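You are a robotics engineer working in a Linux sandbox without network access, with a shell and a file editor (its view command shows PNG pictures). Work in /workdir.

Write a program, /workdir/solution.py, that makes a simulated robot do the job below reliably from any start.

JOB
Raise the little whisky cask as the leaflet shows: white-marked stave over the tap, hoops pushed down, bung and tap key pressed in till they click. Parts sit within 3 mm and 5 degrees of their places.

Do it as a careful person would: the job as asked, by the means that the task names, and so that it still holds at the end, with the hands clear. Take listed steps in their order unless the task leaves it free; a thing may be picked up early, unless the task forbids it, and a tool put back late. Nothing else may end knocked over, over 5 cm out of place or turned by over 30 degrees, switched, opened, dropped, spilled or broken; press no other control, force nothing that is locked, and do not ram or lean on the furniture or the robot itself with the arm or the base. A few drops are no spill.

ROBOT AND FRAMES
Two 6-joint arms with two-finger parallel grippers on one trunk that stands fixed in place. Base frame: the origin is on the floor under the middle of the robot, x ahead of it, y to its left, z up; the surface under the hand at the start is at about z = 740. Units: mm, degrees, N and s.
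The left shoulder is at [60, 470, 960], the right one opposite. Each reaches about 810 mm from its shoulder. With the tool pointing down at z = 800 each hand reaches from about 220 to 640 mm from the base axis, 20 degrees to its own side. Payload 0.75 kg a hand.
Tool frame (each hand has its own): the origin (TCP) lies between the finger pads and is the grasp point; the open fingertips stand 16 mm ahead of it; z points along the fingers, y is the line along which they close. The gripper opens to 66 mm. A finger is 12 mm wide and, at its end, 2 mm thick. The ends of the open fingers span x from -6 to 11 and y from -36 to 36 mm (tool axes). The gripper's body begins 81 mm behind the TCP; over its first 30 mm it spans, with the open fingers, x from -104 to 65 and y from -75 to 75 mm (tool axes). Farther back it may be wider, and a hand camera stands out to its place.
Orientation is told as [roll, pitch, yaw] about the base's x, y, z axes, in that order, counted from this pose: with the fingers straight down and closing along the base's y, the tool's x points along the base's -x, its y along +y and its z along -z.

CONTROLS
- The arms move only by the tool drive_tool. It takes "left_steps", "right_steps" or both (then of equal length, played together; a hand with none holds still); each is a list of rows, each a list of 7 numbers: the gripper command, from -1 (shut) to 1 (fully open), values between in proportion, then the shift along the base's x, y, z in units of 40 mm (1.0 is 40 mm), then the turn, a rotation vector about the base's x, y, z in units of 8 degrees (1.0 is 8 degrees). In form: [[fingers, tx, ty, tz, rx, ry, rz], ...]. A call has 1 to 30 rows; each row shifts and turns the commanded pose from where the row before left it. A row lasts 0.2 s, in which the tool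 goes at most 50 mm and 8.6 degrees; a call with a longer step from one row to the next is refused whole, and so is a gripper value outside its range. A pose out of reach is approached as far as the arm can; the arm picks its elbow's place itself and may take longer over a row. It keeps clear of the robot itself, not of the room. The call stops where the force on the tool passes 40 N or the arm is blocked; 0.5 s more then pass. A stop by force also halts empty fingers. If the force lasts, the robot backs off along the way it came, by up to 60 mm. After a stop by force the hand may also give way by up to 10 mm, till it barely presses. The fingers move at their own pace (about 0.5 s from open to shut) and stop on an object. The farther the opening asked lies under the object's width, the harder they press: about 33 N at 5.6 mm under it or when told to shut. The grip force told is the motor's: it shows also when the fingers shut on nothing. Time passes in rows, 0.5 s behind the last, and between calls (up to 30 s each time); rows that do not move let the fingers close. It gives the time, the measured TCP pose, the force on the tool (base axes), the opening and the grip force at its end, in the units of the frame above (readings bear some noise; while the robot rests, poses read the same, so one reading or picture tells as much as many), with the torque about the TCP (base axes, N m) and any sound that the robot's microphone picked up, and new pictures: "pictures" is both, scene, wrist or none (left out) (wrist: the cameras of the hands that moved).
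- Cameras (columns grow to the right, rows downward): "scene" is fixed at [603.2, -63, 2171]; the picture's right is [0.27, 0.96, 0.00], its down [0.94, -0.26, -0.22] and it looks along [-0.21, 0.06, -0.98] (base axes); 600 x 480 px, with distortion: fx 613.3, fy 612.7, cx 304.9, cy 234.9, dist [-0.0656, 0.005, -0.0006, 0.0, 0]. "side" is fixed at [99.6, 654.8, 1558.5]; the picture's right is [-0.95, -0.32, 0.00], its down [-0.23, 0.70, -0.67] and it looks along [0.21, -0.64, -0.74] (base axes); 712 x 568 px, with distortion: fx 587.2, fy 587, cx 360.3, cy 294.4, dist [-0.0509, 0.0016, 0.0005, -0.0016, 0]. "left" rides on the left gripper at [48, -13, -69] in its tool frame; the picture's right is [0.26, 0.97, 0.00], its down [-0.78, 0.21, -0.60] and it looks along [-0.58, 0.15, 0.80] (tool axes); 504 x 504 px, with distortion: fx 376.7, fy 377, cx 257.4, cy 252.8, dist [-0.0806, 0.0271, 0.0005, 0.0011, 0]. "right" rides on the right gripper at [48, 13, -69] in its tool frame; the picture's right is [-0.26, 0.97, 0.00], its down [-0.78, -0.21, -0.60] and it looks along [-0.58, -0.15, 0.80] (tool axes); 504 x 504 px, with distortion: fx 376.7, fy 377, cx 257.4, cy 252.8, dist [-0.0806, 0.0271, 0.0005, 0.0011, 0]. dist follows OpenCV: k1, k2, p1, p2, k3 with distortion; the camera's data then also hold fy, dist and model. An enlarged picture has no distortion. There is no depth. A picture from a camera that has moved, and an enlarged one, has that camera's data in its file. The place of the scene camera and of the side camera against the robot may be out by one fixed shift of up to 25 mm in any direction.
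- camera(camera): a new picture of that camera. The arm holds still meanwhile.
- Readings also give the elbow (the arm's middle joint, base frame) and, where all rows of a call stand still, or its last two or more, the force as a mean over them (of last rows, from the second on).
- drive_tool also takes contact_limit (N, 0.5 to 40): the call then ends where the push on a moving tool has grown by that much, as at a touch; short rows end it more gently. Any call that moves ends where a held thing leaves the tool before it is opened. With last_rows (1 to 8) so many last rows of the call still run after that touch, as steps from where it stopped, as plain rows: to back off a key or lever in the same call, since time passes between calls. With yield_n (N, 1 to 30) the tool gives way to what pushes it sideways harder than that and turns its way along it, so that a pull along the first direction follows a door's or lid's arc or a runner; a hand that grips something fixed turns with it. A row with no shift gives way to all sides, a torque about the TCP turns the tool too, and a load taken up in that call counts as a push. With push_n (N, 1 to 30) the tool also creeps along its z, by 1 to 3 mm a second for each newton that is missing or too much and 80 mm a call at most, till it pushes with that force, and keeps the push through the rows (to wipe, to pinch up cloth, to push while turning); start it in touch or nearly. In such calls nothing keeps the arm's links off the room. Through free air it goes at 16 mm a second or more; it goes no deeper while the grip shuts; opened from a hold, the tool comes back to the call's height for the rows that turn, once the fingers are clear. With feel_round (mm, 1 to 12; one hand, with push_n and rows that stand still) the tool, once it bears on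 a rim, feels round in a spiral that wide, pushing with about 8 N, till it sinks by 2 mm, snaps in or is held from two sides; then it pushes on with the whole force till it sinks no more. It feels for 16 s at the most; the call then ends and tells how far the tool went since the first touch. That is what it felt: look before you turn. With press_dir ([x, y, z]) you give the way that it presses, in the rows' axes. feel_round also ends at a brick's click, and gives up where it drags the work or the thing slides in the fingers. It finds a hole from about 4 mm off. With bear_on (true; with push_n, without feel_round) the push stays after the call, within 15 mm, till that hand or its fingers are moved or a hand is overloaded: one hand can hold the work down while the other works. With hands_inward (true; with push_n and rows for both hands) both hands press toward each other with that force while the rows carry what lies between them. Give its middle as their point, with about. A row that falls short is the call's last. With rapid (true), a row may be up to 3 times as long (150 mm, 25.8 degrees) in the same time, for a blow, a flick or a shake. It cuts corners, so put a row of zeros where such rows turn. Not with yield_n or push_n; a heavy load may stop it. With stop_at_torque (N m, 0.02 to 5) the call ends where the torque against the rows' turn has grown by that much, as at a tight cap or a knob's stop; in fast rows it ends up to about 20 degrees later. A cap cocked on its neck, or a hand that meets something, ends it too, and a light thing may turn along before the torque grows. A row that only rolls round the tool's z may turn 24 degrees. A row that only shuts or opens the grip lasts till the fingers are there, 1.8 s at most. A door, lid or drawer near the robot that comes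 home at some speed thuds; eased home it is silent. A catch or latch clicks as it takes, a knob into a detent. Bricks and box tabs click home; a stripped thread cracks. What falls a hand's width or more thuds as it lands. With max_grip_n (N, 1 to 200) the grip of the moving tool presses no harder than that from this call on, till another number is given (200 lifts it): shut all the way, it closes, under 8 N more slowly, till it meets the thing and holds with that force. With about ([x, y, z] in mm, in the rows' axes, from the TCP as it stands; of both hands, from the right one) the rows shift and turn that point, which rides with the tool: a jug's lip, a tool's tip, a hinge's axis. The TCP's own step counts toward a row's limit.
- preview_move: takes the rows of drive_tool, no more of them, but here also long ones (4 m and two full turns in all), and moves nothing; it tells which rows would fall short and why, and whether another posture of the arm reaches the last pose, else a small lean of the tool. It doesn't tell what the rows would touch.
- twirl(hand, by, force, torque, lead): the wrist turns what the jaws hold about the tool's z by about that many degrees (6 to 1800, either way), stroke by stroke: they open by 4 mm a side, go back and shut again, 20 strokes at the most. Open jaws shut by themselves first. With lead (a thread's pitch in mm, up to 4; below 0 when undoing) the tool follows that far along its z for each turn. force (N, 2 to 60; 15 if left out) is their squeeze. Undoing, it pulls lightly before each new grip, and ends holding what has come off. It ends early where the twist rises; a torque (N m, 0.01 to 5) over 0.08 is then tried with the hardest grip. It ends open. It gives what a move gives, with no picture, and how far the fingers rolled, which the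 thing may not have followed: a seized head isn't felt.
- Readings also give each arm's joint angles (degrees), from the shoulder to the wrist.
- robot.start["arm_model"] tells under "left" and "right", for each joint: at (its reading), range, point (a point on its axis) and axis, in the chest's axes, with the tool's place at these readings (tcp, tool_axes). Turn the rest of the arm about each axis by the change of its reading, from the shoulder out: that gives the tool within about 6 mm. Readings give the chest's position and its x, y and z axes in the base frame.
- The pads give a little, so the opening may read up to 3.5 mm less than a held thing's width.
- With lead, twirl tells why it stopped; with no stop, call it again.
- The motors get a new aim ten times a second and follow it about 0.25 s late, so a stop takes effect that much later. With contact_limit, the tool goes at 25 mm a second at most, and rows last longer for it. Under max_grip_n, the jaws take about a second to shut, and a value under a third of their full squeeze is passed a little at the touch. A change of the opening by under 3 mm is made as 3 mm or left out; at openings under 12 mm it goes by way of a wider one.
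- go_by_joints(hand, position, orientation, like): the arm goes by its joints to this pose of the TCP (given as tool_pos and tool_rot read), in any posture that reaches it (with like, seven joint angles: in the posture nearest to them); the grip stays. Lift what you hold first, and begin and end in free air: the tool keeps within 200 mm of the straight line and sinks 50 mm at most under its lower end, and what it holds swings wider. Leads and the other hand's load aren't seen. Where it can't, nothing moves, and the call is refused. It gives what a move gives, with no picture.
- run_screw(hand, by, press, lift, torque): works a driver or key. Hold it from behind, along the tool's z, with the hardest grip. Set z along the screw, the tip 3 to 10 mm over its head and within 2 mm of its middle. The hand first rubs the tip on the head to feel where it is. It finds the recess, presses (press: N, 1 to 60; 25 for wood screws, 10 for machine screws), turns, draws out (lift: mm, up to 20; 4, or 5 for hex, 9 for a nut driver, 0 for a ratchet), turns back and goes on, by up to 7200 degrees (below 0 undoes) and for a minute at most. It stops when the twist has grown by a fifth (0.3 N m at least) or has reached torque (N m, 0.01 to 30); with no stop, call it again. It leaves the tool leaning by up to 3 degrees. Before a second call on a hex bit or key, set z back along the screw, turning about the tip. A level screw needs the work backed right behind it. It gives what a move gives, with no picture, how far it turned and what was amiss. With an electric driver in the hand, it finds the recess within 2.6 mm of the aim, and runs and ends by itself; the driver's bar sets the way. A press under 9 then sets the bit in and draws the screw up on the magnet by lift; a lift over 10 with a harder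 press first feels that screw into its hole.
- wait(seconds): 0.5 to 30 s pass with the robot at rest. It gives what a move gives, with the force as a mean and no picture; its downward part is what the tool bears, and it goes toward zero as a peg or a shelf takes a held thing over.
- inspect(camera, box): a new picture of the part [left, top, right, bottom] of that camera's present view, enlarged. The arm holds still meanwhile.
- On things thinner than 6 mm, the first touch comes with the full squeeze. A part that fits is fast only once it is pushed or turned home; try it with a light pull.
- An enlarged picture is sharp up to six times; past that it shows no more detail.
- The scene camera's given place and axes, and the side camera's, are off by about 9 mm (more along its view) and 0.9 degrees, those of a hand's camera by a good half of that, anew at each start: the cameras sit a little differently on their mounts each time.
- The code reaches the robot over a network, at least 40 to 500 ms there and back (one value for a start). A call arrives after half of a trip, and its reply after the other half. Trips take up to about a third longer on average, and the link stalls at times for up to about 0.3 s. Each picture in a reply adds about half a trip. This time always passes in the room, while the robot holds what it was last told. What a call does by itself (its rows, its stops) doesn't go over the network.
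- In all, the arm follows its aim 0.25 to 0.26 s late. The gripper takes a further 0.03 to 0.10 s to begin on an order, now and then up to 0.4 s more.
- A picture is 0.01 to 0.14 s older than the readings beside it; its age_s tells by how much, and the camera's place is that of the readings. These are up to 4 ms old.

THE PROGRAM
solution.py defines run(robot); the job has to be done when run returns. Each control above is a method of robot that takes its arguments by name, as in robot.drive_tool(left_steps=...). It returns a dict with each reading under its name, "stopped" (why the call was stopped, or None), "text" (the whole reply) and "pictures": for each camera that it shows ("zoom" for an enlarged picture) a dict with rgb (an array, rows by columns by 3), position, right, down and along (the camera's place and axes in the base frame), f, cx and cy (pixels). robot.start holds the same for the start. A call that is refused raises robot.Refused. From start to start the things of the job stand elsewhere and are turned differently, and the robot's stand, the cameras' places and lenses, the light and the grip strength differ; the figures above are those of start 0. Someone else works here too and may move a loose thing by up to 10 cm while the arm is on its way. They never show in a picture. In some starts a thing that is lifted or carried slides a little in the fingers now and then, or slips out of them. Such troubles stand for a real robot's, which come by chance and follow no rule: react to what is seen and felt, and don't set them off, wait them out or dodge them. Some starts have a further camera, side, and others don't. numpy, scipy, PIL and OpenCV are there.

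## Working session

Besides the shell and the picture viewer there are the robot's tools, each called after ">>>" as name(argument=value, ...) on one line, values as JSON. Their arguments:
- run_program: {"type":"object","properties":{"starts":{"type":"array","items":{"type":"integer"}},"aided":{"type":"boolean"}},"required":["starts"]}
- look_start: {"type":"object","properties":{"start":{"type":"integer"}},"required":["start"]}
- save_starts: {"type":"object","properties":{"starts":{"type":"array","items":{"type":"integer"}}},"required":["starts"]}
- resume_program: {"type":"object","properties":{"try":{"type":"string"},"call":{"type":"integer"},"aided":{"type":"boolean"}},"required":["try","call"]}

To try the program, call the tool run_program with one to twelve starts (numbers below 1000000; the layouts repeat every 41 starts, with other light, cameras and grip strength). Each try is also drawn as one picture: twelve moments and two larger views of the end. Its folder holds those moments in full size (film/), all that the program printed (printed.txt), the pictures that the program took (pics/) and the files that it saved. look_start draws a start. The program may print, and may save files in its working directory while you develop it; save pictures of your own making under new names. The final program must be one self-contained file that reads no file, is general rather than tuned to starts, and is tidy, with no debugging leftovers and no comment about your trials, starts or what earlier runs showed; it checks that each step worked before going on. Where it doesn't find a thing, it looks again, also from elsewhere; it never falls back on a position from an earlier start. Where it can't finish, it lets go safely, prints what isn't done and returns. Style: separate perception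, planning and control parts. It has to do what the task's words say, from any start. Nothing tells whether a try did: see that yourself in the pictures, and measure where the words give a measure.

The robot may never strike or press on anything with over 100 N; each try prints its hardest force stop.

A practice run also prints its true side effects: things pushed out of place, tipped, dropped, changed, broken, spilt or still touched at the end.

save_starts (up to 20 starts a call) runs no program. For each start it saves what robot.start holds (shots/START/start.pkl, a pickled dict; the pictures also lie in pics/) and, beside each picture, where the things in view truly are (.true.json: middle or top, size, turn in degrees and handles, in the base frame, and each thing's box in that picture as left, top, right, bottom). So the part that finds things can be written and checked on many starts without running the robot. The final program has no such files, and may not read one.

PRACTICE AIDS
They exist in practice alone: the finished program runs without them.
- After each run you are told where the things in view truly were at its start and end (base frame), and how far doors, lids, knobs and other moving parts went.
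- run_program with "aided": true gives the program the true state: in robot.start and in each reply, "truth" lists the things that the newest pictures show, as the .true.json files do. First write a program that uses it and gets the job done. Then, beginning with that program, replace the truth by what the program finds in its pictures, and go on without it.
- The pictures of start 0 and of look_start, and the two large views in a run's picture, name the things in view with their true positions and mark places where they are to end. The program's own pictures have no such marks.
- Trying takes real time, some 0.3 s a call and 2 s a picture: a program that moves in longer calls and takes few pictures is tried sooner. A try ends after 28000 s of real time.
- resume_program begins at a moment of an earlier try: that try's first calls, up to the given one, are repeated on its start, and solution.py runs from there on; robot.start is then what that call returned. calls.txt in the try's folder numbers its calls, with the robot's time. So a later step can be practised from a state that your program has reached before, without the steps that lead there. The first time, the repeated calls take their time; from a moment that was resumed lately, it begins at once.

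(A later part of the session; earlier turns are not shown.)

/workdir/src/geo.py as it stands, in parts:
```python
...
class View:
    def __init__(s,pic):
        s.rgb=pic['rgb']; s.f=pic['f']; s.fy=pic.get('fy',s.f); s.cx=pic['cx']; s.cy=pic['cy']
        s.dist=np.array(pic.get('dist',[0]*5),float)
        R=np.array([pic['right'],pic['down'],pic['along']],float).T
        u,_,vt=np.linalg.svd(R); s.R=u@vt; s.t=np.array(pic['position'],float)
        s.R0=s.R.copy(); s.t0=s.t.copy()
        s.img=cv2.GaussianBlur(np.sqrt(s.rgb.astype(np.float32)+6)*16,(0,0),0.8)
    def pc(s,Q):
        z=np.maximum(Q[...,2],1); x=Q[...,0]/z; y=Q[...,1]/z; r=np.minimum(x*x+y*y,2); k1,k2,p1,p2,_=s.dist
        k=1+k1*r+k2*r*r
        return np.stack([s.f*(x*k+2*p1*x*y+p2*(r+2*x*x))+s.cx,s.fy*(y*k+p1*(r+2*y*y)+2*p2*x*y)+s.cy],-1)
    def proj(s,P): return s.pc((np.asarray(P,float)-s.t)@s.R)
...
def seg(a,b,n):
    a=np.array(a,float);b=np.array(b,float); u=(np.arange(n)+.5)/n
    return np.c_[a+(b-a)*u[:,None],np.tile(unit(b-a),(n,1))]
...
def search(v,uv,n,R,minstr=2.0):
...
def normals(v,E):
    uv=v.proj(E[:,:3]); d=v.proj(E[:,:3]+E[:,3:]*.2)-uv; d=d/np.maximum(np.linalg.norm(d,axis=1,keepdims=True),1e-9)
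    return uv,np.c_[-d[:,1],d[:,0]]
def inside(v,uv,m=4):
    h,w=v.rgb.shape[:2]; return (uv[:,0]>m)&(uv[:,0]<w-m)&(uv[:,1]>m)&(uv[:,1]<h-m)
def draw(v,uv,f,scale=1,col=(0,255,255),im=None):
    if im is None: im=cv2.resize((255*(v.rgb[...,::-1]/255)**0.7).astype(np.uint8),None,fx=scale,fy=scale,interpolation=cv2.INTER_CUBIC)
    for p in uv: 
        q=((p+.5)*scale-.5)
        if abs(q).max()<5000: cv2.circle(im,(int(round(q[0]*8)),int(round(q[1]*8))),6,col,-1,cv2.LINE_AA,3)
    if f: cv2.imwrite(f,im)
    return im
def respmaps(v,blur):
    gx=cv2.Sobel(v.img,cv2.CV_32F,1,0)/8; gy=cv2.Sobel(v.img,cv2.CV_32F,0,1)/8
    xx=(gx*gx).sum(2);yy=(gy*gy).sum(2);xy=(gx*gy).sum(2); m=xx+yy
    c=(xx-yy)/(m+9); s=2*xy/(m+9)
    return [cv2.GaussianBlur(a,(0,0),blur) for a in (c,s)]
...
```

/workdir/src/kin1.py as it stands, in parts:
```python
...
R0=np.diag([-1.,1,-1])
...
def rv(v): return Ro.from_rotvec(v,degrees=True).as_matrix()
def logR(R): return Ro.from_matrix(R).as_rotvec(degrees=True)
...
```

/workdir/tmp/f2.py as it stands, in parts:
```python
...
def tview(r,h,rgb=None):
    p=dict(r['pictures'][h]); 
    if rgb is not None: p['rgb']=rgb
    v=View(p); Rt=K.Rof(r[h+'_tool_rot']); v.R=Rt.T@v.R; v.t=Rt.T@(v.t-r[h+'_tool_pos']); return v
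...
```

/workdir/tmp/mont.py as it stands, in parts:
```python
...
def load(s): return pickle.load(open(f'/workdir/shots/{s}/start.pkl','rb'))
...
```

```bash
cd /workdir && export OMP_NUM_THREADS=1; cat > tmp/f3.py <<'E'
exec(open('tmp/f2.py').read().split("m,log=")[0])
F=dict(xa=6,xb=-6,da=1.0,db=0,dab=0,z=16,zb=16,xo=15,do=17,xi=-24,di=6)
def fing(F,w):
    E=[]
    for s in (-1,1):
        P=lambda x,d,z:[x,s*(w/2+d),z]
        E+=[seg(P(F['xa'],F['da'],F['z']),P(F['xo'],F['do'],-30),24)[1:(12 if w<45 else 24)],seg(P(F['xb'],F['db'],F['zb']),P(F['xi'],F['di'],-30),24)[1:],seg(P(F['xa'],F['dab'],F['z']),P(F['xb'],F['db'],F['zb']),10)[1:-1]]
    return np.vstack(E)
sets=[]
for s in (1,2,6,10):
    m,log=pickle.load(open(f'runs/007_start{s}/log.pkl','rb'))
    for h in K.SH:
        vs=[]
        for lo,hi in ((60,70),(25,40),(8,20)):
            rs=[r for hh,q,r in log if hh==h and r['pictures'] and lo<r[h+'_gripper_width']<hi]
            vs.append((tview(rs[0],h,np.mean([r['pictures'][h]['rgb'] for r in rs],0).astype(np.uint8)),np.mean([r[h+'_gripper_width'] for r in rs])))
        sets.append((s,h,vs))
for s in range(40):
    r=pickle.load(open(f'shots/{s}/start.pkl','rb'))
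    for h in K.SH: sets.append((s,h,[(tview(r,h),66)]))
for s,h,vs in sets:
    v,w=vs[0]; v.R0=v.R.copy();v.t0=v.t.copy(); E=fing(F,w); n=len(E)//2; C,S=respmaps(v,2); best=None
    G=np.array([[x,y,z] for x in np.arange(-16,16.1,1) for y in np.arange(-14,14.1,1) for z in np.arange(-14,14.1,2)])
    uv0,nn=normals(v,E[::2]); uv=v.pc((E[None,::2,:3]-v.t-G[:,None])@v.R); q=np.clip(uv.round().astype(int),0,503); ok=(uv>0).all(2)&(uv<503).all(2)
    sc=((C[q[...,1],q[...,0]]*(nn[:,0]**2-nn[:,1]**2)+S[q[...,1],q[...,0]]*2*nn[:,0]*nn[:,1])*ok).sum(1)
    t=v.t+G[sc.argmax()]
    for u,_ in vs: u.R=v.R.copy(); u.t=t.copy()
def step(keys,Rs):
    N=len(keys)+6*len(sets); H=np.zeros((N,N)); b=np.zeros(N); nk=len(keys); med=[]
    for i,(s,h,vs) in enumerate(sets):
        ix=np.r_[0:nk,nk+6*i:nk+6*i+6]; ee=[]
        for v,w in vs:
            E=fing(F,w); uv,n=normals(v,E); off,f,st=search(v,uv,n,Rs); f&=inside(v,uv); Pw=E[:,:3]
            Jp=np.stack([((v.proj(Pw+.01*e)-uv)*n).sum(1)/.01 for e in np.eye(3)],1)
            J=np.c_[np.array([(Jp*(fing({**F,k:F[k]+.01},w)[:,:3]-Pw)/.01).sum(1) for k in keys]).reshape(nk,len(E)).T,-np.cross(Pw-v.t,Jp)*np.pi/180,-Jp][f]; r=off[f]; wt=1/(1+(r/(Rs/3))**2)
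            H[np.ix_(ix,ix)]+=J.T@(J*wt[:,None]); b[ix]+=J.T@(wt*r); ee+=list(r)
        med.append(np.median(np.abs(ee))); v=vs[0][0]; pw=np.r_[[1/.5**2]*3,[1/5**2]*3]; ix=ix[nk:]
        H[ix,ix]+=pw; b[ix]-=pw*np.r_[K.logR(v.R@v.R0.T),v.t-v.t0]
    H[range(nk),range(nk)]+=.1; x=np.linalg.solve(H,b)
    for a,k in enumerate(keys): F[k]+=x[a]
    for i,(s,h,vs) in enumerate(sets):
        d=x[nk+6*i:nk+6*i+6]
        for v,_ in vs: v.R=rv(d[:3])@v.R; v.t=v.t+d[3:]
    return med
for Rs in (12,12,10,10,8,8,6,6,5,4,4,3,3,3): med=step(list(F),Rs)
print({k:round(float(v),2) for k,v in F.items()}); print(np.sort(med)[[0,20,44,70,80,84,87]])
D=np.array([np.r_[K.logR(vs[0][0].R@vs[0][0].R0.T),vs[0][0].t-vs[0][0].t0] for s,h,vs in sets]); print(np.median(D,0),D.std(0)); print(np.c_[D[:8],med[:8]]); print(D[[10,11,12,13,20,21,28,29]])
for h in K.SH: print(np.mean([vs[0][0].t0 for s,hh,vs in sets if hh==h],0),np.std([vs[0][0].t0 for s,hh,vs in sets if hh==h],0),np.median([vs[0][0].t for s,hh,vs in sets if hh==h],0),np.std([vs[0][0].t for s,hh,vs in sets if hh==h],0))
ims=[draw(v,v.proj(fing(F,w)[:,:3]),None) for v,w in sets[6][2]]; cv2.imwrite('tmp/a.png',np.hstack(ims)[60:400])
pickle.dump((F,{(s,h):(vs[0][0].R,vs[0][0].t) for s,h,vs in sets[:8]}),open('tmp/fing.pkl','wb'))
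E
python3 tmp/f3.py
```

```text
{'xa': 8.01, 'xb': -1.68, 'da': 1.97, 'db': -0.11, 'dab': 0.03, 'z': 17.35, 'zb': 17.04, 'xo': 17.63, 'do': 22.34, 'xi': -18.89, 'di': 4.73}
[0.04 0.07 0.09 0.13 0.19 0.28 0.48]
[-0.07 -0.01 -0.04  0.12  0.79  0.51] [0.3  0.27 0.43 4.31 3.32 5.72]
[[-0.34  0.19  0.02 -2.61  2.34  4.43  0.08]
 [ 0.19  0.36 -0.5   3.42  1.64 -9.94  0.12]
 [ 0.56 -0.22 -0.5   3.2   2.57 -2.93  0.07]
 [-0.17  0.14 -0.01 -2.81  1.16 -2.5   0.09]
 [-0.27  0.34 -0.03 -1.16 -5.95 -5.09  0.09]
 [ 0.13  0.03  0.47  0.09  4.47 -5.95  0.09]
 [-0.38 -0.16  0.02 -6.89  1.66  0.89  0.1 ]
 [-0.24  0.44 -0.45 -4.66 -1.46 -1.8   0.1 ]]
[[-0.33 -0.02  0.03 -2.29  2.38  4.47]
 [ 0.25  0.25 -0.48  3.3   1.44 -9.94]
 [ 0.47 -0.26 -0.55  3.29  2.34 -3.21]
 [-0.19 -0.04 -0.01 -2.75  1.25 -2.61]
 [-0.4   0.22 -0.03 -1.61 -5.72 -5.68]
 [ 0.01 -0.19  0.34  0.4   4.19 -6.31]
 [-0.46 -0.18 -0.02 -6.94  1.76  1.2 ]
 [-0.34  0.16 -0.44 -4.1  -1.44 -2.11]]
[ 48.02 -12.59 -69.88] [0.23 0.12 0.24] [ 47.   -13.81 -67.19] [3.99 3.33 5.04]
[ 47.76  12.56 -67.9 ] [0.33 0.15 0.35] [ 48.41  13.6  -70.49] [4.36 3.18 4.93]
```

View /workdir/tmp/a.png

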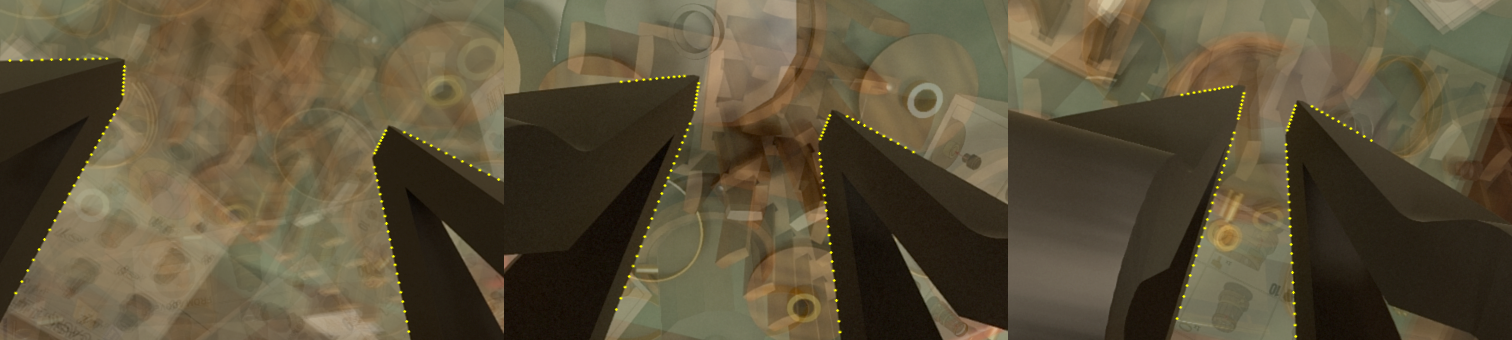

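```bash
cd /workdir
cat > src/10_geometry.py <<'E'
"""Raise a small whisky cask: twelve staves, three hoops, lid, bung and tap key.

Parts of this file: geometry, the arms' kinematics, shapes of the things, perception,
planning, control, and the steps of the job.  Units are mm, degrees and N.
"""
import itertools

import cv2
import numpy as np
from scipy.spatial import ConvexHull
from scipy.spatial.transform import Rotation

cv2.setNumThreads(1)

# ======================================================================================
# Geometry
# ======================================================================================

EX, EY, EZ = np.eye(3)
RAD = np.pi / 180


def unit(v):
    v = np.asarray(v, float)
    return v / np.maximum(np.linalg.norm(v, axis=-1, keepdims=True), 1e-12)


def length(v):
    return float(np.linalg.norm(v))


def wrap(angle, period=360.0):
    return (angle + period / 2) % period - period / 2


def heading(azimuth):
    return np.array([np.cos(azimuth * RAD), np.sin(azimuth * RAD), 0.0])


def azimuth_of(v):
    return float(np.degrees(np.arctan2(v[1], v[0])))


def angle_between(a, b):
    return float(np.degrees(np.arccos(np.clip(unit(a) @ unit(b), -1, 1))))


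def turn(vector):
    """The rotation matrix of a rotation vector."""
    return cv2.Rodrigues(np.asarray(vector, float) * RAD)[0]


def turn_vector(matrix):
    return Rotation.from_matrix(matrix).as_rotvec(degrees=True)


def about_z(angle):
    c, s = np.cos(angle * RAD), np.sin(angle * RAD)
    return np.array([[c, -s, 0], [s, c, 0], [0, 0, 1.0]])


def about_y(angle):
    c, s = np.cos(angle * RAD), np.sin(angle * RAD)
    return np.array([[c, 0, s], [0, 1.0, 0], [-s, 0, c]])


def about_x(angle):
    c, s = np.cos(angle * RAD), np.sin(angle * RAD)
    return np.array([[1.0, 0, 0], [0, c, -s], [0, s, c]])


class Pose:
    """A rigid placement; a @ b is b, given in a's frame, seen from outside."""
    __slots__ = ("R", "t")

    def __init__(self, R=None, t=(0, 0, 0)):
        self.R = np.eye(3) if R is None else np.asarray(R, float)
        self.t = np.asarray(t, float)

    def __matmul__(self, other):
        return Pose(self.R @ other.R, self.R @ other.t + self.t)

    def __call__(self, points):
        return np.asarray(points, float) @ self.R.T + self.t

    def inverse(self):
        return Pose(self.R.T, -self.R.T @ self.t)

    def local(self, points):
        return (np.asarray(points, float) - self.t) @ self.R

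    def shifted(self, shift):
        return Pose(self.R, self.t + shift)

    def turned(self, vector, centre):
        R = turn(vector)
        return Pose(R @ self.R, R @ (self.t - centre) + centre)

    def moved(self, step):
        """Shifted by step[:3] and turned about its own origin by step[3:]."""
        return Pose(turn(step[3:]) @ self.R, self.t + step[:3])

    def step_to(self, other):
        return np.r_[other.t - self.t, turn_vector(other.R @ self.R.T)]


def standing(x, y, z, yaw=0.0):
    return Pose(about_z(yaw), (x, y, z))


def axes_from(z, y):
    """Axes with the given z, and y as near to the given one as can be."""
    z = unit(z)
    x = unit(np.cross(y, z))
    return np.column_stack([x, np.cross(z, x), z])


# ======================================================================================
# Kinematics
# ======================================================================================

HANDS = ("left", "right")
FINGERS_DOWN = np.diag([-1.0, 1.0, -1.0])
UPPER_ARM = np.array([60.0, 0.0, 300.0])
FOREARM = 300.0
WRIST_TO_TCP = 199.7
JOINT_LOW = np.array([-175, -104, 2, -175, -105, -175.0])
JOINT_HIGH = np.array([175, 70, 178, 175, 126, 175.0])


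def pose_from_reading(position, angles):
    return Pose(Rotation.from_euler("xyz", angles, degrees=True).as_matrix() @ FINGERS_DOWN, position)


def angles_of(pose):
    return Rotation.from_matrix(pose.R @ FINGERS_DOWN).as_euler("xyz", degrees=True)


class Chain:
    """One arm's links.  Joints count alike on both arms: the left one's readings are mirrored."""

    def __init__(self, hand, start):
        self.shoulder = np.array(start["arm_model"][hand]["point"][1]) + np.round(start["chest position"])
        self.signs = np.array([-1, 1, 1, -1, 1, -1.0]) if hand == "left" else np.ones(6)

    def joints_of(self, reading):
        return np.delete(np.array(reading, float), 2) * self.signs

    def links(self, q):
        """The tool's pose, and a point and the axis of each joint."""
        waist = about_z(q[0])
        fore = waist @ about_y(q[1] + q[2])
        rolled = fore @ about_z(q[3])
        tool = rolled @ about_y(q[4]) @ about_z(q[5])
        elbow = self.shoulder + waist @ about_y(q[1]) @ UPPER_ARM
        wrist = elbow + fore[:, 2] * FOREARM
        points = np.array([self.shoulder, self.shoulder, elbow, wrist, wrist, wrist])
        axes = np.array([EZ, waist[:, 1], waist[:, 1], fore[:, 2], rolled[:, 1], tool[:, 2]])
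        return Pose(tool, wrist + tool[:, 2] * WRIST_TO_TCP), points, axes

    def tool(self, q):
        return self.links(q)[0]

    def jacobian(self, q):
        """The tool's step (mm, degrees) for one degree of each joint."""
        tool, points, axes = self.links(q)
        return np.vstack([np.cross(axes, tool.t - points).T * RAD, axes.T])

    def solve(self, pose):
        """The joints for a pose (elbow up, wrist bent forward), or None if it is too far."""
        wrist = pose.t - pose.R[:, 2] * WRIST_TO_TCP - self.shoulder
        upper, bend = length(UPPER_ARM), np.arctan2(UPPER_ARM[0], UPPER_ARM[2])
        cosine = (wrist @ wrist - upper ** 2 - FOREARM ** 2) / (2 * upper * FOREARM)
        if abs(cosine) > 1:
            return None
        elbow = np.arccos(cosine)
        lean = np.arctan2(np.hypot(wrist[0], wrist[1]), wrist[2])
        lean -= np.arctan2(FOREARM * np.sin(elbow), upper + FOREARM * cosine) + bend
        q = np.degrees([np.arctan2(wrist[1], wrist[0]), lean, elbow + bend])
        M = (about_z(q[0]) @ about_y(q[1] + q[2])).T @ pose.R
        rest = [np.arctan2(M[1, 2], M[0, 2]), np.arccos(np.clip(M[2, 2], -1, 1)), np.arctan2(M[2, 1], -M[2, 0])]
        return np.r_[q, np.degrees(rest)]


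E
cat > src/20_shapes.py <<'E'
# ======================================================================================
# Shapes of the things, each in its own frame
# ======================================================================================

TABLE = 740.0


def line(a, b, count):
    """Points along a straight edge, each with its direction."""
    a, b = np.asarray(a, float), np.asarray(b, float)
    along = (np.arange(count) + 0.5) / count
    return np.c_[a + (b - a) * along[:, None], np.tile(unit(b - a), (count, 1))]


def outline(corners, spacing):
    pairs = zip(corners, np.roll(corners, -1, axis=0))
    return np.vstack([line(a, b, max(1, round(length(b - a) / spacing))) for a, b in pairs])


def circle(radius, z, count, x=0.0, y=0.0):
    a = (np.arange(count) + 0.5) / count * 2 * np.pi
    return np.c_[x + radius * np.cos(a), y + radius * np.sin(a), z + 0 * a, -np.sin(a), np.cos(a), 0 * a]


def flanks(radius, low, high, eye, count, x=0.0):
    """The two sides of an upright cylinder as the eye sees them."""
    toward = eye - (x, 0, 0)
    half = np.degrees(np.arccos(min(radius / max(length(toward[:2]), 1e-6), 1)))
    feet = [radius * heading(azimuth_of(toward) + s * half) + (x, 0, 0) for s in (-1, 1)]
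    return np.vstack([line(foot + low * EZ, foot + high * EZ, count) for foot in feet])


def box_corners(x0, x1, y0, y1, z):
    return np.array([[x0, y0, z], [x1, y0, z], [x1, y1, z], [x0, y1, z]], float)


class Solid:
    """A convex body, kept as its corners and its faces' planes."""

    def __init__(self, corners, planes=None):
        self.corners = np.asarray(corners, float)
        if planes is None:
            planes = np.unique(np.round(ConvexHull(self.corners).equations, 4), axis=0)
        self.planes = planes
        self.centre = (self.corners.min(0) + self.corners.max(0)) / 2
        self.radius = np.linalg.norm(self.corners - self.centre, axis=1).max()

    def placed(self, pose):
        normals = self.planes[:, :3] @ pose.R.T
        return Solid(pose(self.corners), np.c_[normals, self.planes[:, 3] - normals @ pose.t])

    def gap(self, points):
        """How far points lie outside (never too much), below 0 inside."""
        return (points @ self.planes[:, :3].T + self.planes[:, 3]).max(-1)

    def hides(self, points, eye, grown=-0.25):
        result = np.zeros(len(points), bool)
        passing = np.linalg.norm(np.cross(unit(points - eye), self.centre - eye), axis=1) < self.radius + 3
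        if passing.any():
            start = points[passing] @ self.planes[:, :3].T + self.planes[:, 3] - grown
            rate = (self.planes[:, :3] @ eye + self.planes[:, 3] - grown) - start
            with np.errstate(all="ignore"):
                cross = -start / rate
            enter = np.where(rate < 0, cross, 0).max(1)
            leave = np.where(rate >= 0, cross, 1).min(1)
            result[passing] = np.maximum(enter, 0) < np.minimum(leave, 1)
        return result


def drum(radius, low, high, x=0.0, sides=20):
    return Solid(np.vstack([circle(radius, z, sides, x)[:, :3] for z in (low, high)]))


def ring_solids(inner, outer, low, high, pieces=12):
    angles = np.linspace(0, 360 / pieces, 3)
    piece = Solid([r * heading(a) + z * EZ for a in angles for r in (inner, outer) for z in (low, high)])
    return [piece.placed(Pose(about_z(360 / pieces * k))) for k in range(pieces)]


class Shape:
    """Edges to look for, and the solids that hide edges and stand in the hands' way."""
    fixed_edges = np.zeros((0, 6))
    solids = ()

    def edges(self, eye):
        return self.fixed_edges


class BaseShape(Shape):
    """The stand with its groove, the twelve-sided liner and the tap.  The tap points along +x."""
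    FLOOR, RIM, TOP, NECK = 62.2, 71.9, 168.4, 188.1
    FOOT_APOTHEM, TOP_APOTHEM = 57.0, 47.8
    TAP_X, TAP_TOP, TAP_BOTTOM, TAP_RADIUS, PIPE = 89.2, 92.1, 70.1, 10.3, 78.4

    def __init__(self):
        corners = np.array([heading(15 + 30 * k) for k in range(12)]) / np.cos(15 * RAD)
        top = corners * self.TOP_APOTHEM + self.TOP * EZ
        foot = corners * self.FOOT_APOTHEM + self.FLOOR * EZ
        self.fixed_edges = np.vstack(
            [outline(top, 4), outline(foot, 10)] + [line(a, b, 7) for a, b in zip(top, foot)]
            + [circle(11.8, self.NECK, 20), circle(9.0, self.NECK, 16), circle(11.8, self.TOP, 12),
               circle(77.1, self.RIM, 90), circle(68.7, self.RIM, 72), circle(77.1, 46.6, 40),
               circle(self.TAP_RADIUS, self.TAP_TOP, 24, self.TAP_X), circle(6.3, self.TAP_TOP, 14, self.TAP_X)])
        self.solids = [Solid(np.vstack([top, foot])), drum(11.8, self.TOP, self.NECK), drum(77.1, 46.6, self.FLOOR, sides=32),
                       drum(self.TAP_RADIUS, self.TAP_BOTTOM, self.TAP_TOP, self.TAP_X)]
        self.solids += ring_solids(69.3, 77.1, self.FLOOR, self.RIM)

    def edges(self, eye):
        across = unit(np.cross(EX, eye - self.PIPE * EZ)) * 4.5
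        pipe = [line((57, 0, self.PIPE) + s * across, (77, 0, self.PIPE) + s * across, 5) for s in (-1, 1)]
        return np.vstack([self.fixed_edges, flanks(11.8, self.TOP, self.NECK, eye, 4), *pipe,
                          flanks(self.TAP_RADIUS, self.TAP_BOTTOM, self.TAP_TOP, eye, 4, self.TAP_X)])


class StaveShape(Shape):
    """The origin is in the middle of the foot; z runs to the narrow top, the rounded side faces -y."""
    LENGTH, THICKNESS = 140.0, 9.0

    def __init__(self):
        def section(outer, inner, z):
            return np.array([[-inner, 4.5, z], [inner, 4.5, z], [outer, -2.4, z], [outer / 2, -4.0, z],
                             [0, -4.5, z], [-outer / 2, -4.0, z], [-outer, -2.4, z]])
        top, foot = section(13.75, 11.6, self.LENGTH), section(16.6, 14.9, 0.0)
        sides = [line(top[k], foot[k], 12) for k in (0, 1, 2, 6)]
        self.fixed_edges = np.vstack([outline(top, 3.5), outline(foot, 5), *sides])
        self.solids = [Solid(np.vstack([top, foot]))]


class RackShape(Shape):
    """The board with two rows of six slots.  The origin is under the first slot."""
    TOP, SLOT_FLOOR = 21.7, 5.0
    SLOTS = [(64.0 * row, 37.0 * place) for place in range(6) for row in range(2)]

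    def __init__(self):
        top = box_corners(-27.9, 92.0, -17.4, 202.7, self.TOP)
        foot = top * (1, 1, 0)
        slots = [outline(box_corners(x - 17.9, x + 17.9, y - 5.6, y + 5.6, self.TOP), 8) for x, y in self.SLOTS]
        self.fixed_edges = np.vstack([outline(top, 5), outline(foot, 12), *slots])
        self.solids = [Solid(np.vstack([top, foot]))]

    def slot(self, index):
        return standing(*self.SLOTS[index], self.SLOT_FLOOR)


FINGERTIP = np.array([3.2, 0.0, 16.3])


def finger_point(x, outward, z, side, width):
    return np.array([x, side * (width / 2 + outward), z])


def finger_edges(width):
    """The outline of the fingers that their own camera sees, in the tool's frame."""
    edges = []
    for side in (-1, 1):
        near, far = finger_point(8.0, 0, 16.4, side, width), finger_point(-1.7, -0.1, 16.1, side, width)
        edges += [line(near, far, 10)[1:-1], line(far, finger_point(-18.9, 4.7, -31, side, width), 24)[1:],
                  line(near + (0, side * 2, 0), finger_point(17.6, 22.3, -31, side, width), 24)[1:24 if width > 45 else 12]]
    return np.vstack(edges)


def finger_solids(width):
    """Each finger's blade and its root."""
    blade = [(8, 0, 16.4), (-1.7, 0, 16.4), (8, 2, 16.4), (-1.7, 2, 16.4),
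             (17.6, 4.7, -31), (-18.9, 4.7, -31), (17.6, 22.3, -31), (-18.9, 22.3, -31)]
    root = blade[4:] + [(x, d, -81) for x in (-36, 28) for d in (6, 42)]
    return [Solid([finger_point(*p, side, width) for p in part]) for side in (-1, 1) for part in (blade, root)]


BASE, STAVE, RACK = BaseShape(), StaveShape(), RackShape()


E
cat > src/30_pictures.py <<'E'
# ======================================================================================
# Perception: pictures, and the fitting of shapes to their edges
# ======================================================================================

class Shot:
    """A picture with its lens, and the camera's pose as far as it is known."""

    def __init__(self, picture):
        self.rgb = picture["rgb"]
        self.focal = np.array([picture["f"], picture.get("fy", picture["f"])])
        self.centre = np.array([picture["cx"], picture["cy"]])
        self.distortion = np.array(picture.get("dist", np.zeros(5)), float)
        u, _, vt = np.linalg.svd(np.column_stack([picture["right"], picture["down"], picture["along"]]))
        self.pose = Pose(u @ vt, picture["position"])
        self.size = np.array(self.rgb.shape[1::-1])
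        self.tone = cv2.GaussianBlur(np.sqrt(self.rgb.astype(np.float32) + 6) * 16, (0, 0), 0.8)
        self.free = np.ones(self.rgb.shape[:2], np.uint8)
        self._grain = None

    def image_of(self, local):
        xy = local[..., :2] / np.maximum(local[..., 2:], 1.0)
        x, y = xy[..., 0], xy[..., 1]
        r2 = np.minimum(x * x + y * y, 2.0)
        k1, k2, p1, p2 = self.distortion[:4]
        k = 1 + k1 * r2 + k2 * r2 * r2
        bent = np.stack([x * k + 2 * p1 * x * y + p2 * (r2 + 2 * x * x), y * k + p1 * (r2 + 2 * y * y) + 2 * p2 * x * y], -1)
        return bent * self.focal + self.centre

    def project(self, points):
        return self.image_of(self.pose.local(points))

    def rays(self, pixels):
        lens = np.array([[self.focal[0], 0, self.centre[0]], [0, self.focal[1], self.centre[1]], [0, 0, 1]])
        flat = cv2.undistortPoints(np.array(pixels, float).reshape(-1, 1, 2), lens, self.distortion)[:, 0]
        return unit(np.c_[flat, np.ones(len(flat))]) @ self.pose.R.T

    def on_level(self, pixels, z):
        rays = self.rays(pixels)
        return self.pose.t + rays * ((z - self.pose.t[2]) / np.minimum(rays[:, 2], -1e-3))[:, None]

    def shows(self, points):
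        """Which points lie in the picture and not behind the camera's own fingers."""
        local = self.pose.local(points)
        pixels = self.image_of(local)
        inside = (pixels > 3).all(-1) & (pixels < self.size - 4).all(-1) & (local[..., 2] > 20)
        whole = np.clip(pixels, 0, self.size - 1).astype(int)
        return inside & (self.free[whole[..., 1], whole[..., 0]] > 0)

    def cover(self, points, margin=3):
        """Leave out of all searches what the hull of these points covers."""
        corners = cv2.convexHull(np.round(np.clip(self.project(points), -3000, 3000)).astype(np.int32))
        cv2.fillConvexPoly(self.free, corners, 0)
        cv2.polylines(self.free, [corners], True, 0, 2 * margin + 1)

    def edge_normals(self, edges):
        pixels = self.project(edges[:, :3])
        along = unit(self.project(edges[:, :3] + 0.2 * edges[:, 3:]) - pixels)
        return pixels, np.c_[-along[:, 1], along[:, 0]]

    def grain(self, blur):
        """Per pixel, the direction of the edge there as a doubled angle; near 0 where there is none."""
        if self._grain is None:
            gx, gy = cv2.Sobel(self.tone, cv2.CV_32F, 1, 0) / 8, cv2.Sobel(self.tone, cv2.CV_32F, 0, 1) / 8
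            xx, yy, xy = (gx * gx).sum(2), (gy * gy).sum(2), (gx * gy).sum(2)
            self._grain = np.dstack([xx - yy, 2 * xy]) / (xx + yy + 9)[..., None]
        return cv2.GaussianBlur(self._grain * self.free[..., None], (0, 0), blur)

    def sample(self, image, pixels):
        pixels = np.asarray(pixels, np.float32)
        flat = pixels.reshape(-1, pixels.shape[-2], 2)
        values = cv2.remap(image, flat, None, cv2.INTER_LINEAR, borderMode=cv2.BORDER_REPLICATE)
        return values.reshape(pixels.shape[:-1] + image.shape[2:])

    def find_edges(self, pixels, normals, reach, faintest=1.5):
        """For each pixel, how far along its normal the likeliest edge lies, and whether there is one."""
        steps = np.arange(-reach - 2, reach + 3)
        across = pixels[:, None] + normals[:, None] * steps[None, :, None]
        along = np.c_[-normals[:, 1], normals[:, 0]][:, None]
        profile = sum(self.sample(self.tone, across + k * along) for k in (-2, -1, 0, 1, 2)) / 5
        slope = np.linalg.norm(profile[:, 2:] - profile[:, :-2], axis=2) / 2
        middle, steps = slope[:, 1:-1], steps[2:-2]
        peak = (middle >= slope[:, 2:]) & (middle > slope[:, :-2]) & (middle > faintest)
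        merit = peak * np.sqrt(np.minimum(middle, 25)) * np.exp(-0.5 * (steps / (0.6 * reach)) ** 2)
        best, rows = merit.argmax(1), np.arange(len(pixels))
        a, b, c = (slope[rows, best + k] for k in range(3))
        return steps[best] + 0.5 * (a - c) / np.minimum(a - 2 * b + c, -1e-6), merit[rows, best] > 0


def doubled(normals):
    return np.stack([normals[..., 0] ** 2 - normals[..., 1] ** 2, 2 * normals[..., 0] * normals[..., 1]], -1)


def placed_edges(shape, pose, eye):
    edges = shape.edges(pose.local(eye))
    return np.c_[pose(edges[:, :3]), edges[:, 3:] @ pose.R.T]


def unhidden(points, eye, solids, grown=-0.25):
    keep = np.ones(len(points), bool)
    for solid in solids:
        keep[keep] = ~solid.hides(points[keep], eye, grown)
    return keep


def seen_edges(shot, things, others=(), clipped=True):
    """The edges of (shape, pose) pairs that the shot should show; other solids may hide them."""
    eye = shot.pose.t
    edges = np.vstack([placed_edges(shape, pose, eye) for shape, pose in things])
    if clipped:
        edges = edges[shot.shows(edges[:, :3])]
    edges = edges[np.abs((unit(edges[:, :3] - eye) * edges[:, 3:]).sum(1)) < 0.995]
    edges = edges[unhidden(edges[:, :3], eye, [s.placed(pose) for shape, pose in things for s in shape.solids])]
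    return edges[unhidden(edges[:, :3], eye, others, 0.8)]


class Fit:
    """The outcome of fitting edges: a step along the allowed motions, and how well it is known."""

    def __init__(self, step, information, support, count):
        self.step, self.information, self.support, self.count = step, information, support, count


def fit_edges(shot, edges, centre, spread, reaches=(6, 4, 3, 2), motions=np.eye(6), start=None):
    """Move edges rigidly (shift, turn about centre) onto the picture's edges.

    The move is a mix of the rows of motions, each expected within its spread.
    """
    prior = np.diag(1 / np.asarray(spread, float) ** 2)
    step = np.zeros(len(motions)) if start is None else np.array(start, float)
    information, support = 0 * prior, 0.0
    for reach in reaches if len(edges) >= 6 else ():
        move = step @ motions
        R = turn(move[3:])
        arms = (edges[:, :3] - centre) @ R.T
        moved = np.c_[arms + centre + move[:3], edges[:, 3:] @ R.T]
        pixels, normals = shot.edge_normals(moved)
        offset, found = shot.find_edges(pixels, normals, reach)
        found &= shot.shows(moved[:, :3])
        per_mm = np.stack([((shot.project(moved[:, :3] + 0.01 * e) - pixels) * normals).sum(1) * 100 for e in np.eye(3)], 1)
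        J = (np.c_[per_mm, np.cross(arms, per_mm) * RAD] @ motions.T)[found]
        offset, change = offset[found], np.zeros(len(step))
        for scale in (reach, reach / 2, reach / 3, reach / 4, reach / 4):
            weight = 1 / (1 + ((offset - J @ change) / scale) ** 2) ** 2 / max(1.0, np.sqrt(len(offset)) / 4)
            information = J.T @ (J * weight[:, None])
            change = np.linalg.solve(information + prior, J.T @ (weight * offset) - prior @ step)
        step = step + change
        support = float((np.abs(offset - J @ change) < 0.8).sum()) / len(edges)
    return Fit(step, information, support, len(edges))


def best_shifts(shot, edges, reach, blur, count, variants=((0, 1.0),)):
    """Slide the edges' image over the picture, also turned and scaled: the best (score, pixels)."""
    pixels, normals = shot.edge_normals(edges)
    middle, pad = pixels.mean(0), 3 * reach
    grain = cv2.copyMakeBorder(shot.grain(blur), pad, pad, pad, pad, cv2.BORDER_CONSTANT)
    planes = [np.ascontiguousarray(grain[..., k]) for k in (0, 1)]
    results = []
    for angle, scale in variants:
        R = about_z(angle)[:2, :2]
        varied = (pixels - middle) @ R.T * scale + middle
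        score = np.zeros((2 * reach + 1, 2 * reach + 1), np.float32)
        for (x, y), weights in zip(np.round(varied).astype(int) + pad, doubled(normals @ R.T).tolist()):
            if reach <= x < grain.shape[1] - reach and reach <= y < grain.shape[0] - reach:
                for plane, weight in zip(planes, weights):
                    score += weight * plane[y - reach:y + reach + 1, x - reach:x + reach + 1]
        for _ in range(count):
            y, x = np.unravel_index(score.argmax(), score.shape)
            results.append((float(score[y, x]) / len(edges), varied + (x - reach, y - reach)))
            score[max(y - 5, 0):y + 6, max(x - 5, 0):x + 6] = -1e9
    return sorted(results, key=lambda result: -result[0])[:count]


def step_to_pixels(shot, points, pixels, centre, spread, motions=np.eye(6)):
    """The mix of motions that brings the points' image to these pixels."""
    def image(step):
        move = step @ motions
        return shot.project((points - centre) @ turn(move[3:]).T + centre + move[:3]).ravel()
    step, prior = np.zeros(len(motions)), np.diag(1 / np.asarray(spread, float) ** 2)
    for _ in range(3):
        now = image(step)
        J = np.stack([(image(step + 0.01 * e) - now) * 100 for e in np.eye(len(step))], 1)
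        weight = 1 / len(points)
        step = step + np.linalg.solve(weight * J.T @ J + prior, weight * J.T @ (pixels.ravel() - now) - prior @ step)
    return step


def locate_camera(shot, things, others, spread, search):
    """Correct the shot's pose by things whose places are known; search is the doubt in pixels."""
    before, starts = shot.pose, [np.zeros(6)]
    if search > 5:
        edges = seen_edges(shot, things, others, clipped=False)
        pixels = shot.project(edges[:, :3])
        edges = edges[(pixels > -search).all(1) & (pixels < shot.size + search).all(1)]
        if len(edges) < 20:
            return Fit(np.zeros(6), np.zeros((6, 6)), 0.0, 0)
        edges = edges[::max(1, len(edges) // 220)]
        variants = list(itertools.product((-5, -2.5, 0, 2.5, 5), (0.96, 1, 1.04))) if search > 25 else [(0, 1.0)]
        shifts = best_shifts(shot, edges, search, 2.0 if search > 25 else 1.3, 4 if search > 25 else 2, variants)
        starts = [step_to_pixels(shot, edges[:, :3], moved, before.t, spread) for _, moved in shifts]
    best = None
    for step in starts:
        for reaches in ((7, 5, 4) if search > 25 else (5, 4), (3, 2, 2)):
            shot.pose = camera_after(before, step)
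            edges = seen_edges(shot, things, others)
            shot.pose = before
            free, shot.free = shot.free, np.ones_like(shot.free)
            fit = fit_edges(shot, edges, before.t, spread, reaches, start=step)
            shot.free, step = free, fit.step
        if best is None or fit.support * np.sqrt(fit.count) > best.support * np.sqrt(best.count):
            best = fit
    shot.pose = camera_after(before, best.step)
    return best


def camera_after(camera, step):
    """The camera's pose if the things seem moved by this step about the camera's place."""
    R = turn(step[3:]).T
    return Pose(R @ camera.R, camera.t - R @ step[:3])


def cover_fingers(shot, tool, width):
    for side in (-1, 1):
        hump = [finger_point(x, d, z, side, width) for x in (0, 36) for d in (4, 30) for z in (-38, -50)]
        blade = finger_solids(width)[0 if side < 0 else 2].corners
        shot.cover(tool(blade), 3)
        shot.cover(tool(np.vstack([blade[4:], hump, finger_point(-30, 5, -50, side, width)])), 6)


def find_mount(shot, tool, width):
    """The camera's pose in the tool's frame, from the outline of the fingers; and the fit."""
    told = shot.pose
    shot.pose = nominal = tool.inverse() @ told
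    edges = finger_edges(width)
    shifts = np.array(list(itertools.product(np.arange(-16, 16.1), np.arange(-14, 14.1), np.arange(-14, 14.1, 2))))
    pixels = shot.project(edges[None, ::2, :3] + shifts[:, None])
    inside = (pixels > 0).all(2) & (pixels < shot.size - 1).all(2)
    grain = shot.sample(shot.grain(2.0), pixels)
    score = ((grain * doubled(shot.edge_normals(edges[::2])[1])).sum(2) * inside).sum(1)
    fit = fit_edges(shot, edges, nominal.t, (7, 7, 7, 0.5, 0.5, 0.5), (8, 6, 4, 3, 2, 2), start=np.r_[shifts[score.argmax()], 0, 0, 0])
    shot.pose = told
    return camera_after(nominal, fit.step), fit


E
cat > tmp/dev.py <<'E'
import os,glob,pickle,json,time,sys
os.environ['OMP_NUM_THREADS']='1'; os.environ['OPENBLAS_NUM_THREADS']='1'
for f in sorted(glob.glob('/workdir/src/[0-9]*.py')): exec(compile(open(f).read(),f,'exec'))
np.set_printoptions(precision=2,suppress=True,linewidth=200)
def start_of(s): return pickle.load(open(f'/workdir/shots/{s%41}/start.pkl','rb'))
def canvas(shot,scale=1): return cv2.resize((255*(shot.rgb[...,::-1]/255)**0.7).astype(np.uint8),None,fx=scale,fy=scale,interpolation=cv2.INTER_CUBIC)
def dots(im,uv,scale=1,col=(0,255,255)):
    for p in uv:
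        q=((p+.5)*scale-.5)
        if abs(q).max()<5000: cv2.circle(im,(int(round(q[0]*8)),int(round(q[1]*8))),6,col,-1,cv2.LINE_AA,3)
    return im
def montage(ims,n,f='/workdir/tmp/a.png'):
    ims=list(ims)
    while len(ims)%n: ims.append(np.zeros_like(ims[0]))
    cv2.imwrite(f,np.vstack([np.hstack(ims[i:i+n]) for i in range(0,len(ims),n)]))
E
cat > tmp/c1.py <<'E'
exec(open('/workdir/tmp/dev.py').read())
out={}; ims=[]
for s in (1,2,6,10):
    m,log=pickle.load(open(f'runs/007_start{s}/log.pkl','rb')); st=start_of(s)
    rack=standing(m[0],m[1],TABLE); base=standing(m[0]-11,m[1]-135.9,TABLE,180)
    things=[(BASE,base),(RACK,rack)]+[(STAVE,rack@RACK.slot(i)) for i in range(12)]
    for h in HANDS:
        ch=Chain(h,st); sh=Shot(st['pictures'][h]); mount,fit=find_mount(sh,pose_from_reading(st[h+'_tool_pos'],st[h+'_tool_rot']),66); print(s,h,mount.t,fit.support)
        rows=[]; prev=None; t0=time.time()
        for hh,qc,r in log:
            if hh!=h: continue
            q=ch.joints_of(r[h+'_joint angles'])
            if r['pictures']:
                tool=pose_from_reading(r[h+'_tool_pos'],r[h+'_tool_rot']); sh=Shot(r['pictures'][h]); sh.pose=tool@mount; cover_fingers(sh,tool,r[h+'_gripper_width'])
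                fit=locate_camera(sh,things,[],(12,12,12,4,4,4),50); true=sh.pose@mount.inverse()
                dq=np.linalg.solve(ch.jacobian(q),tool.step_to(true))
                rows.append(dict(q=q,qc=qc,tool=tool,cam=sh.pose,info=fit.information,sup=fit.support,n=fit.count,dq=dq,prev=prev,F=np.r_[r[h+'_ft_force'],r[h+'_moment']]))
                if s==10 and h=='left' and len(ims)<8: 
                    im=dots(canvas(sh),sh.project(seen_edges(sh,things)[:,:3])); im[sh.free==0,2]+=40; ims.append(cv2.resize(im,(380,380),interpolation=cv2.INTER_AREA))
            prev=q
        out[s,h]=(mount,rows); print(time.time()-t0,np.array([r['sup'] for r in rows]))
pickle.dump(out,open('tmp/c1.pkl','wb')); montage(ims,4)
for r in out[10,'left'][1]: print(r['q'].round(0),r['dq'],round(r['sup'],2),r['n'])
E
python3 tmp/c1.py
```

```text
1 left [ 45.78 -10.01 -66.62] 0.7592592592592593
4.012936115264893 [0.88 0.82 0.8  0.83 0.85 0.87 0.88 0.89 0.9  0.91 0.89 0.83 0.87 0.85 0.85 0.85 0.86 0.93 0.92 0.79 0.79 0.8  0.85 0.85]
1 right [ 51.16  14.21 -78.66] 0.8796296296296297
3.654139757156372 [0.8  0.93 0.93 0.92 0.86 0.85 0.89 0.92 0.89 0.9  0.86 0.85 0.86 0.91 0.91 0.9  0.86 0.87 0.82 0.9  0.91 0.91 0.9  0.83]
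2 left [ 51.03 -10.24 -73.85] 0.8611111111111112
3.926978349685669 [0.84 0.91 0.91 0.91 0.83 0.85 0.87 0.96 0.96 0.96 0.88 0.88 0.84 0.91 0.89 0.89 0.87 0.86 0.86 0.86 0.85 0.85 0.82 0.85]
2 right [ 44.89  13.72 -71.29] 0.7962962962962963
3.445558786392212 [0.88 0.86 0.85 0.88 0.84 0.85 0.86 0.9  0.91 0.91 0.84 0.82 0.88 0.89 0.85 0.88 0.9  0.89 0.82 0.88 0.87 0.87 0.84 0.87]
6 left [ 46.59 -18.25 -76.23] 0.8333333333333334
3.878464937210083 [0.84 0.85 0.85 0.86 0.82 0.89 0.87 0.9  0.91 0.92 0.88 0.86 0.83 0.78 0.77 0.76 0.84 0.86 0.84 0.82 0.81 0.81 0.86 0.82]
6 right [ 47.9   16.46 -75.24] 0.8425925925925926
3.528560161590576 [0.82 0.95 0.93 0.92 0.85 0.89 0.91 0.92 0.88 0.91 0.85 0.85 0.86 0.9  0.92 0.92 0.88 0.93 0.89 0.79 0.83 0.83 0.84 0.87]
10 left [ 41.13 -10.64 -69.85] 0.7777777777777778
4.001359224319458 [0.81 0.87 0.87 0.87 0.81 0.86 0.86 0.89 0.88 0.92 0.88 0.86 0.83 0.91 0.91 0.9  0.85 0.84 0.86 0.85 0.83 0.84 0.83 0.82]
10 right [ 43.61  11.49 -70.92] 0.75
3.8485348224639893 [0.84 0.82 0.82 0.82 0.8  0.86 0.85 0.23 0.2  0.16 0.82 0.78 0.83 0.73 0.76 0.74 0.8  0.83 0.85 0.88 0.89 0.89 0.92 0.9 ]
[ -36.   14.   80.   17.   78. -147.] [-1.52  0.63 -1.12  3.66  0.73  1.01] 0.81 548
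[-59.  14.  79.  13.  74. -93.] [-1.64  0.62 -1.08  3.87  0.58  0.76] 0.87 851
[-59.  14.  79.  13.  74. -92.] [-1.66  0.61 -1.05  3.84  0.49  0.72] 0.87 836
[-59.  13.  79.  12.  74. -93.] [-1.67  0.61 -1.02  3.87  0.5   0.76] 0.87 845
[-33.  45.  26. -15. 107. -82.] [-1.47  0.91 -1.86  3.63  0.86  0.75] 0.81 535
[-33.  24.  57. -16.  87. -38.] [-1.65  0.32 -0.75  3.95  0.23  0.66] 0.86 281
[-41.  25.  65.   1.  84. -13.] [-1.52  0.26 -0.55  3.68  0.16  0.93] 0.86 555
[-56.  21.  71.  22.  90.  11.] [-1.46  0.29 -0.52  3.58  0.18  1.08] 0.89 235
[-56.  20.  71.  22.  90.  11.] [-1.45  0.23 -0.47  3.57  0.16  1.09] 0.88 245
[-57.  20.  71.  22.  89.  10.] [-1.43  0.32 -0.57  3.54  0.23  1.12] 0.92 226
[-28.  28.  65.  16.  96.  18.] [-1.5   0.21 -0.47  3.58  0.3   0.88] 0.88 705
[-11.  -4. 112.   5.  48.  68.] [-1.67  0.05 -0.32  4.05  0.24  0.61] 0.86 999
[-13.   7.  88.  -1.  77.  78.] [-1.53  0.13 -0.41  3.73  0.28  0.88] 0.83 886
[-42.   5. 101.  21.  44. 104.] [-1.69  0.58 -1.07  4.14  0.89  0.42] 0.91 202
[-42.   4. 101.  21.  44. 105.] [-1.65  0.48 -0.97  3.91  0.77  0.7 ] 0.91 193
[-42.   4. 100.  21.  44. 105.] [-1.63  0.46 -0.88  3.91  0.65  0.7 ] 0.9 184
[-52.   6.  89.  32.  64. 108.] [-1.58  0.59 -1.1   3.67  0.82  0.97] 0.85 725
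[-20.  -5. 106.  13.  54. 108.] [-1.67  0.23 -0.58  3.95  0.46  0.65] 0.84 89
[  8.   6.  94. -22.  76. 110.] [-1.51 -0.03 -0.28  3.86  0.16  0.93] 0.86 947
[-12.  35.  48.  -6.  94. 151.] [-1.47  0.33 -0.66  3.79  0.42  0.95] 0.85 780
[-12.  35.  47.  -6.  95. 151.] [-1.47  0.46 -0.94  3.77  0.65  0.94] 0.83 794
[-12.  36.  47.  -6.  94. 150.] [-1.43  0.33 -0.68  3.73  0.42  0.98] 0.84 799
[-22.  24.  70.  12.  72. 156.] [-1.52  0.4  -0.81  3.78  0.6   0.98] 0.83 401
[-13.  38.  46.  -6.  94. 159.] [-1.48  0.35 -0.68  3.78  0.41  0.96] 0.82 326
```

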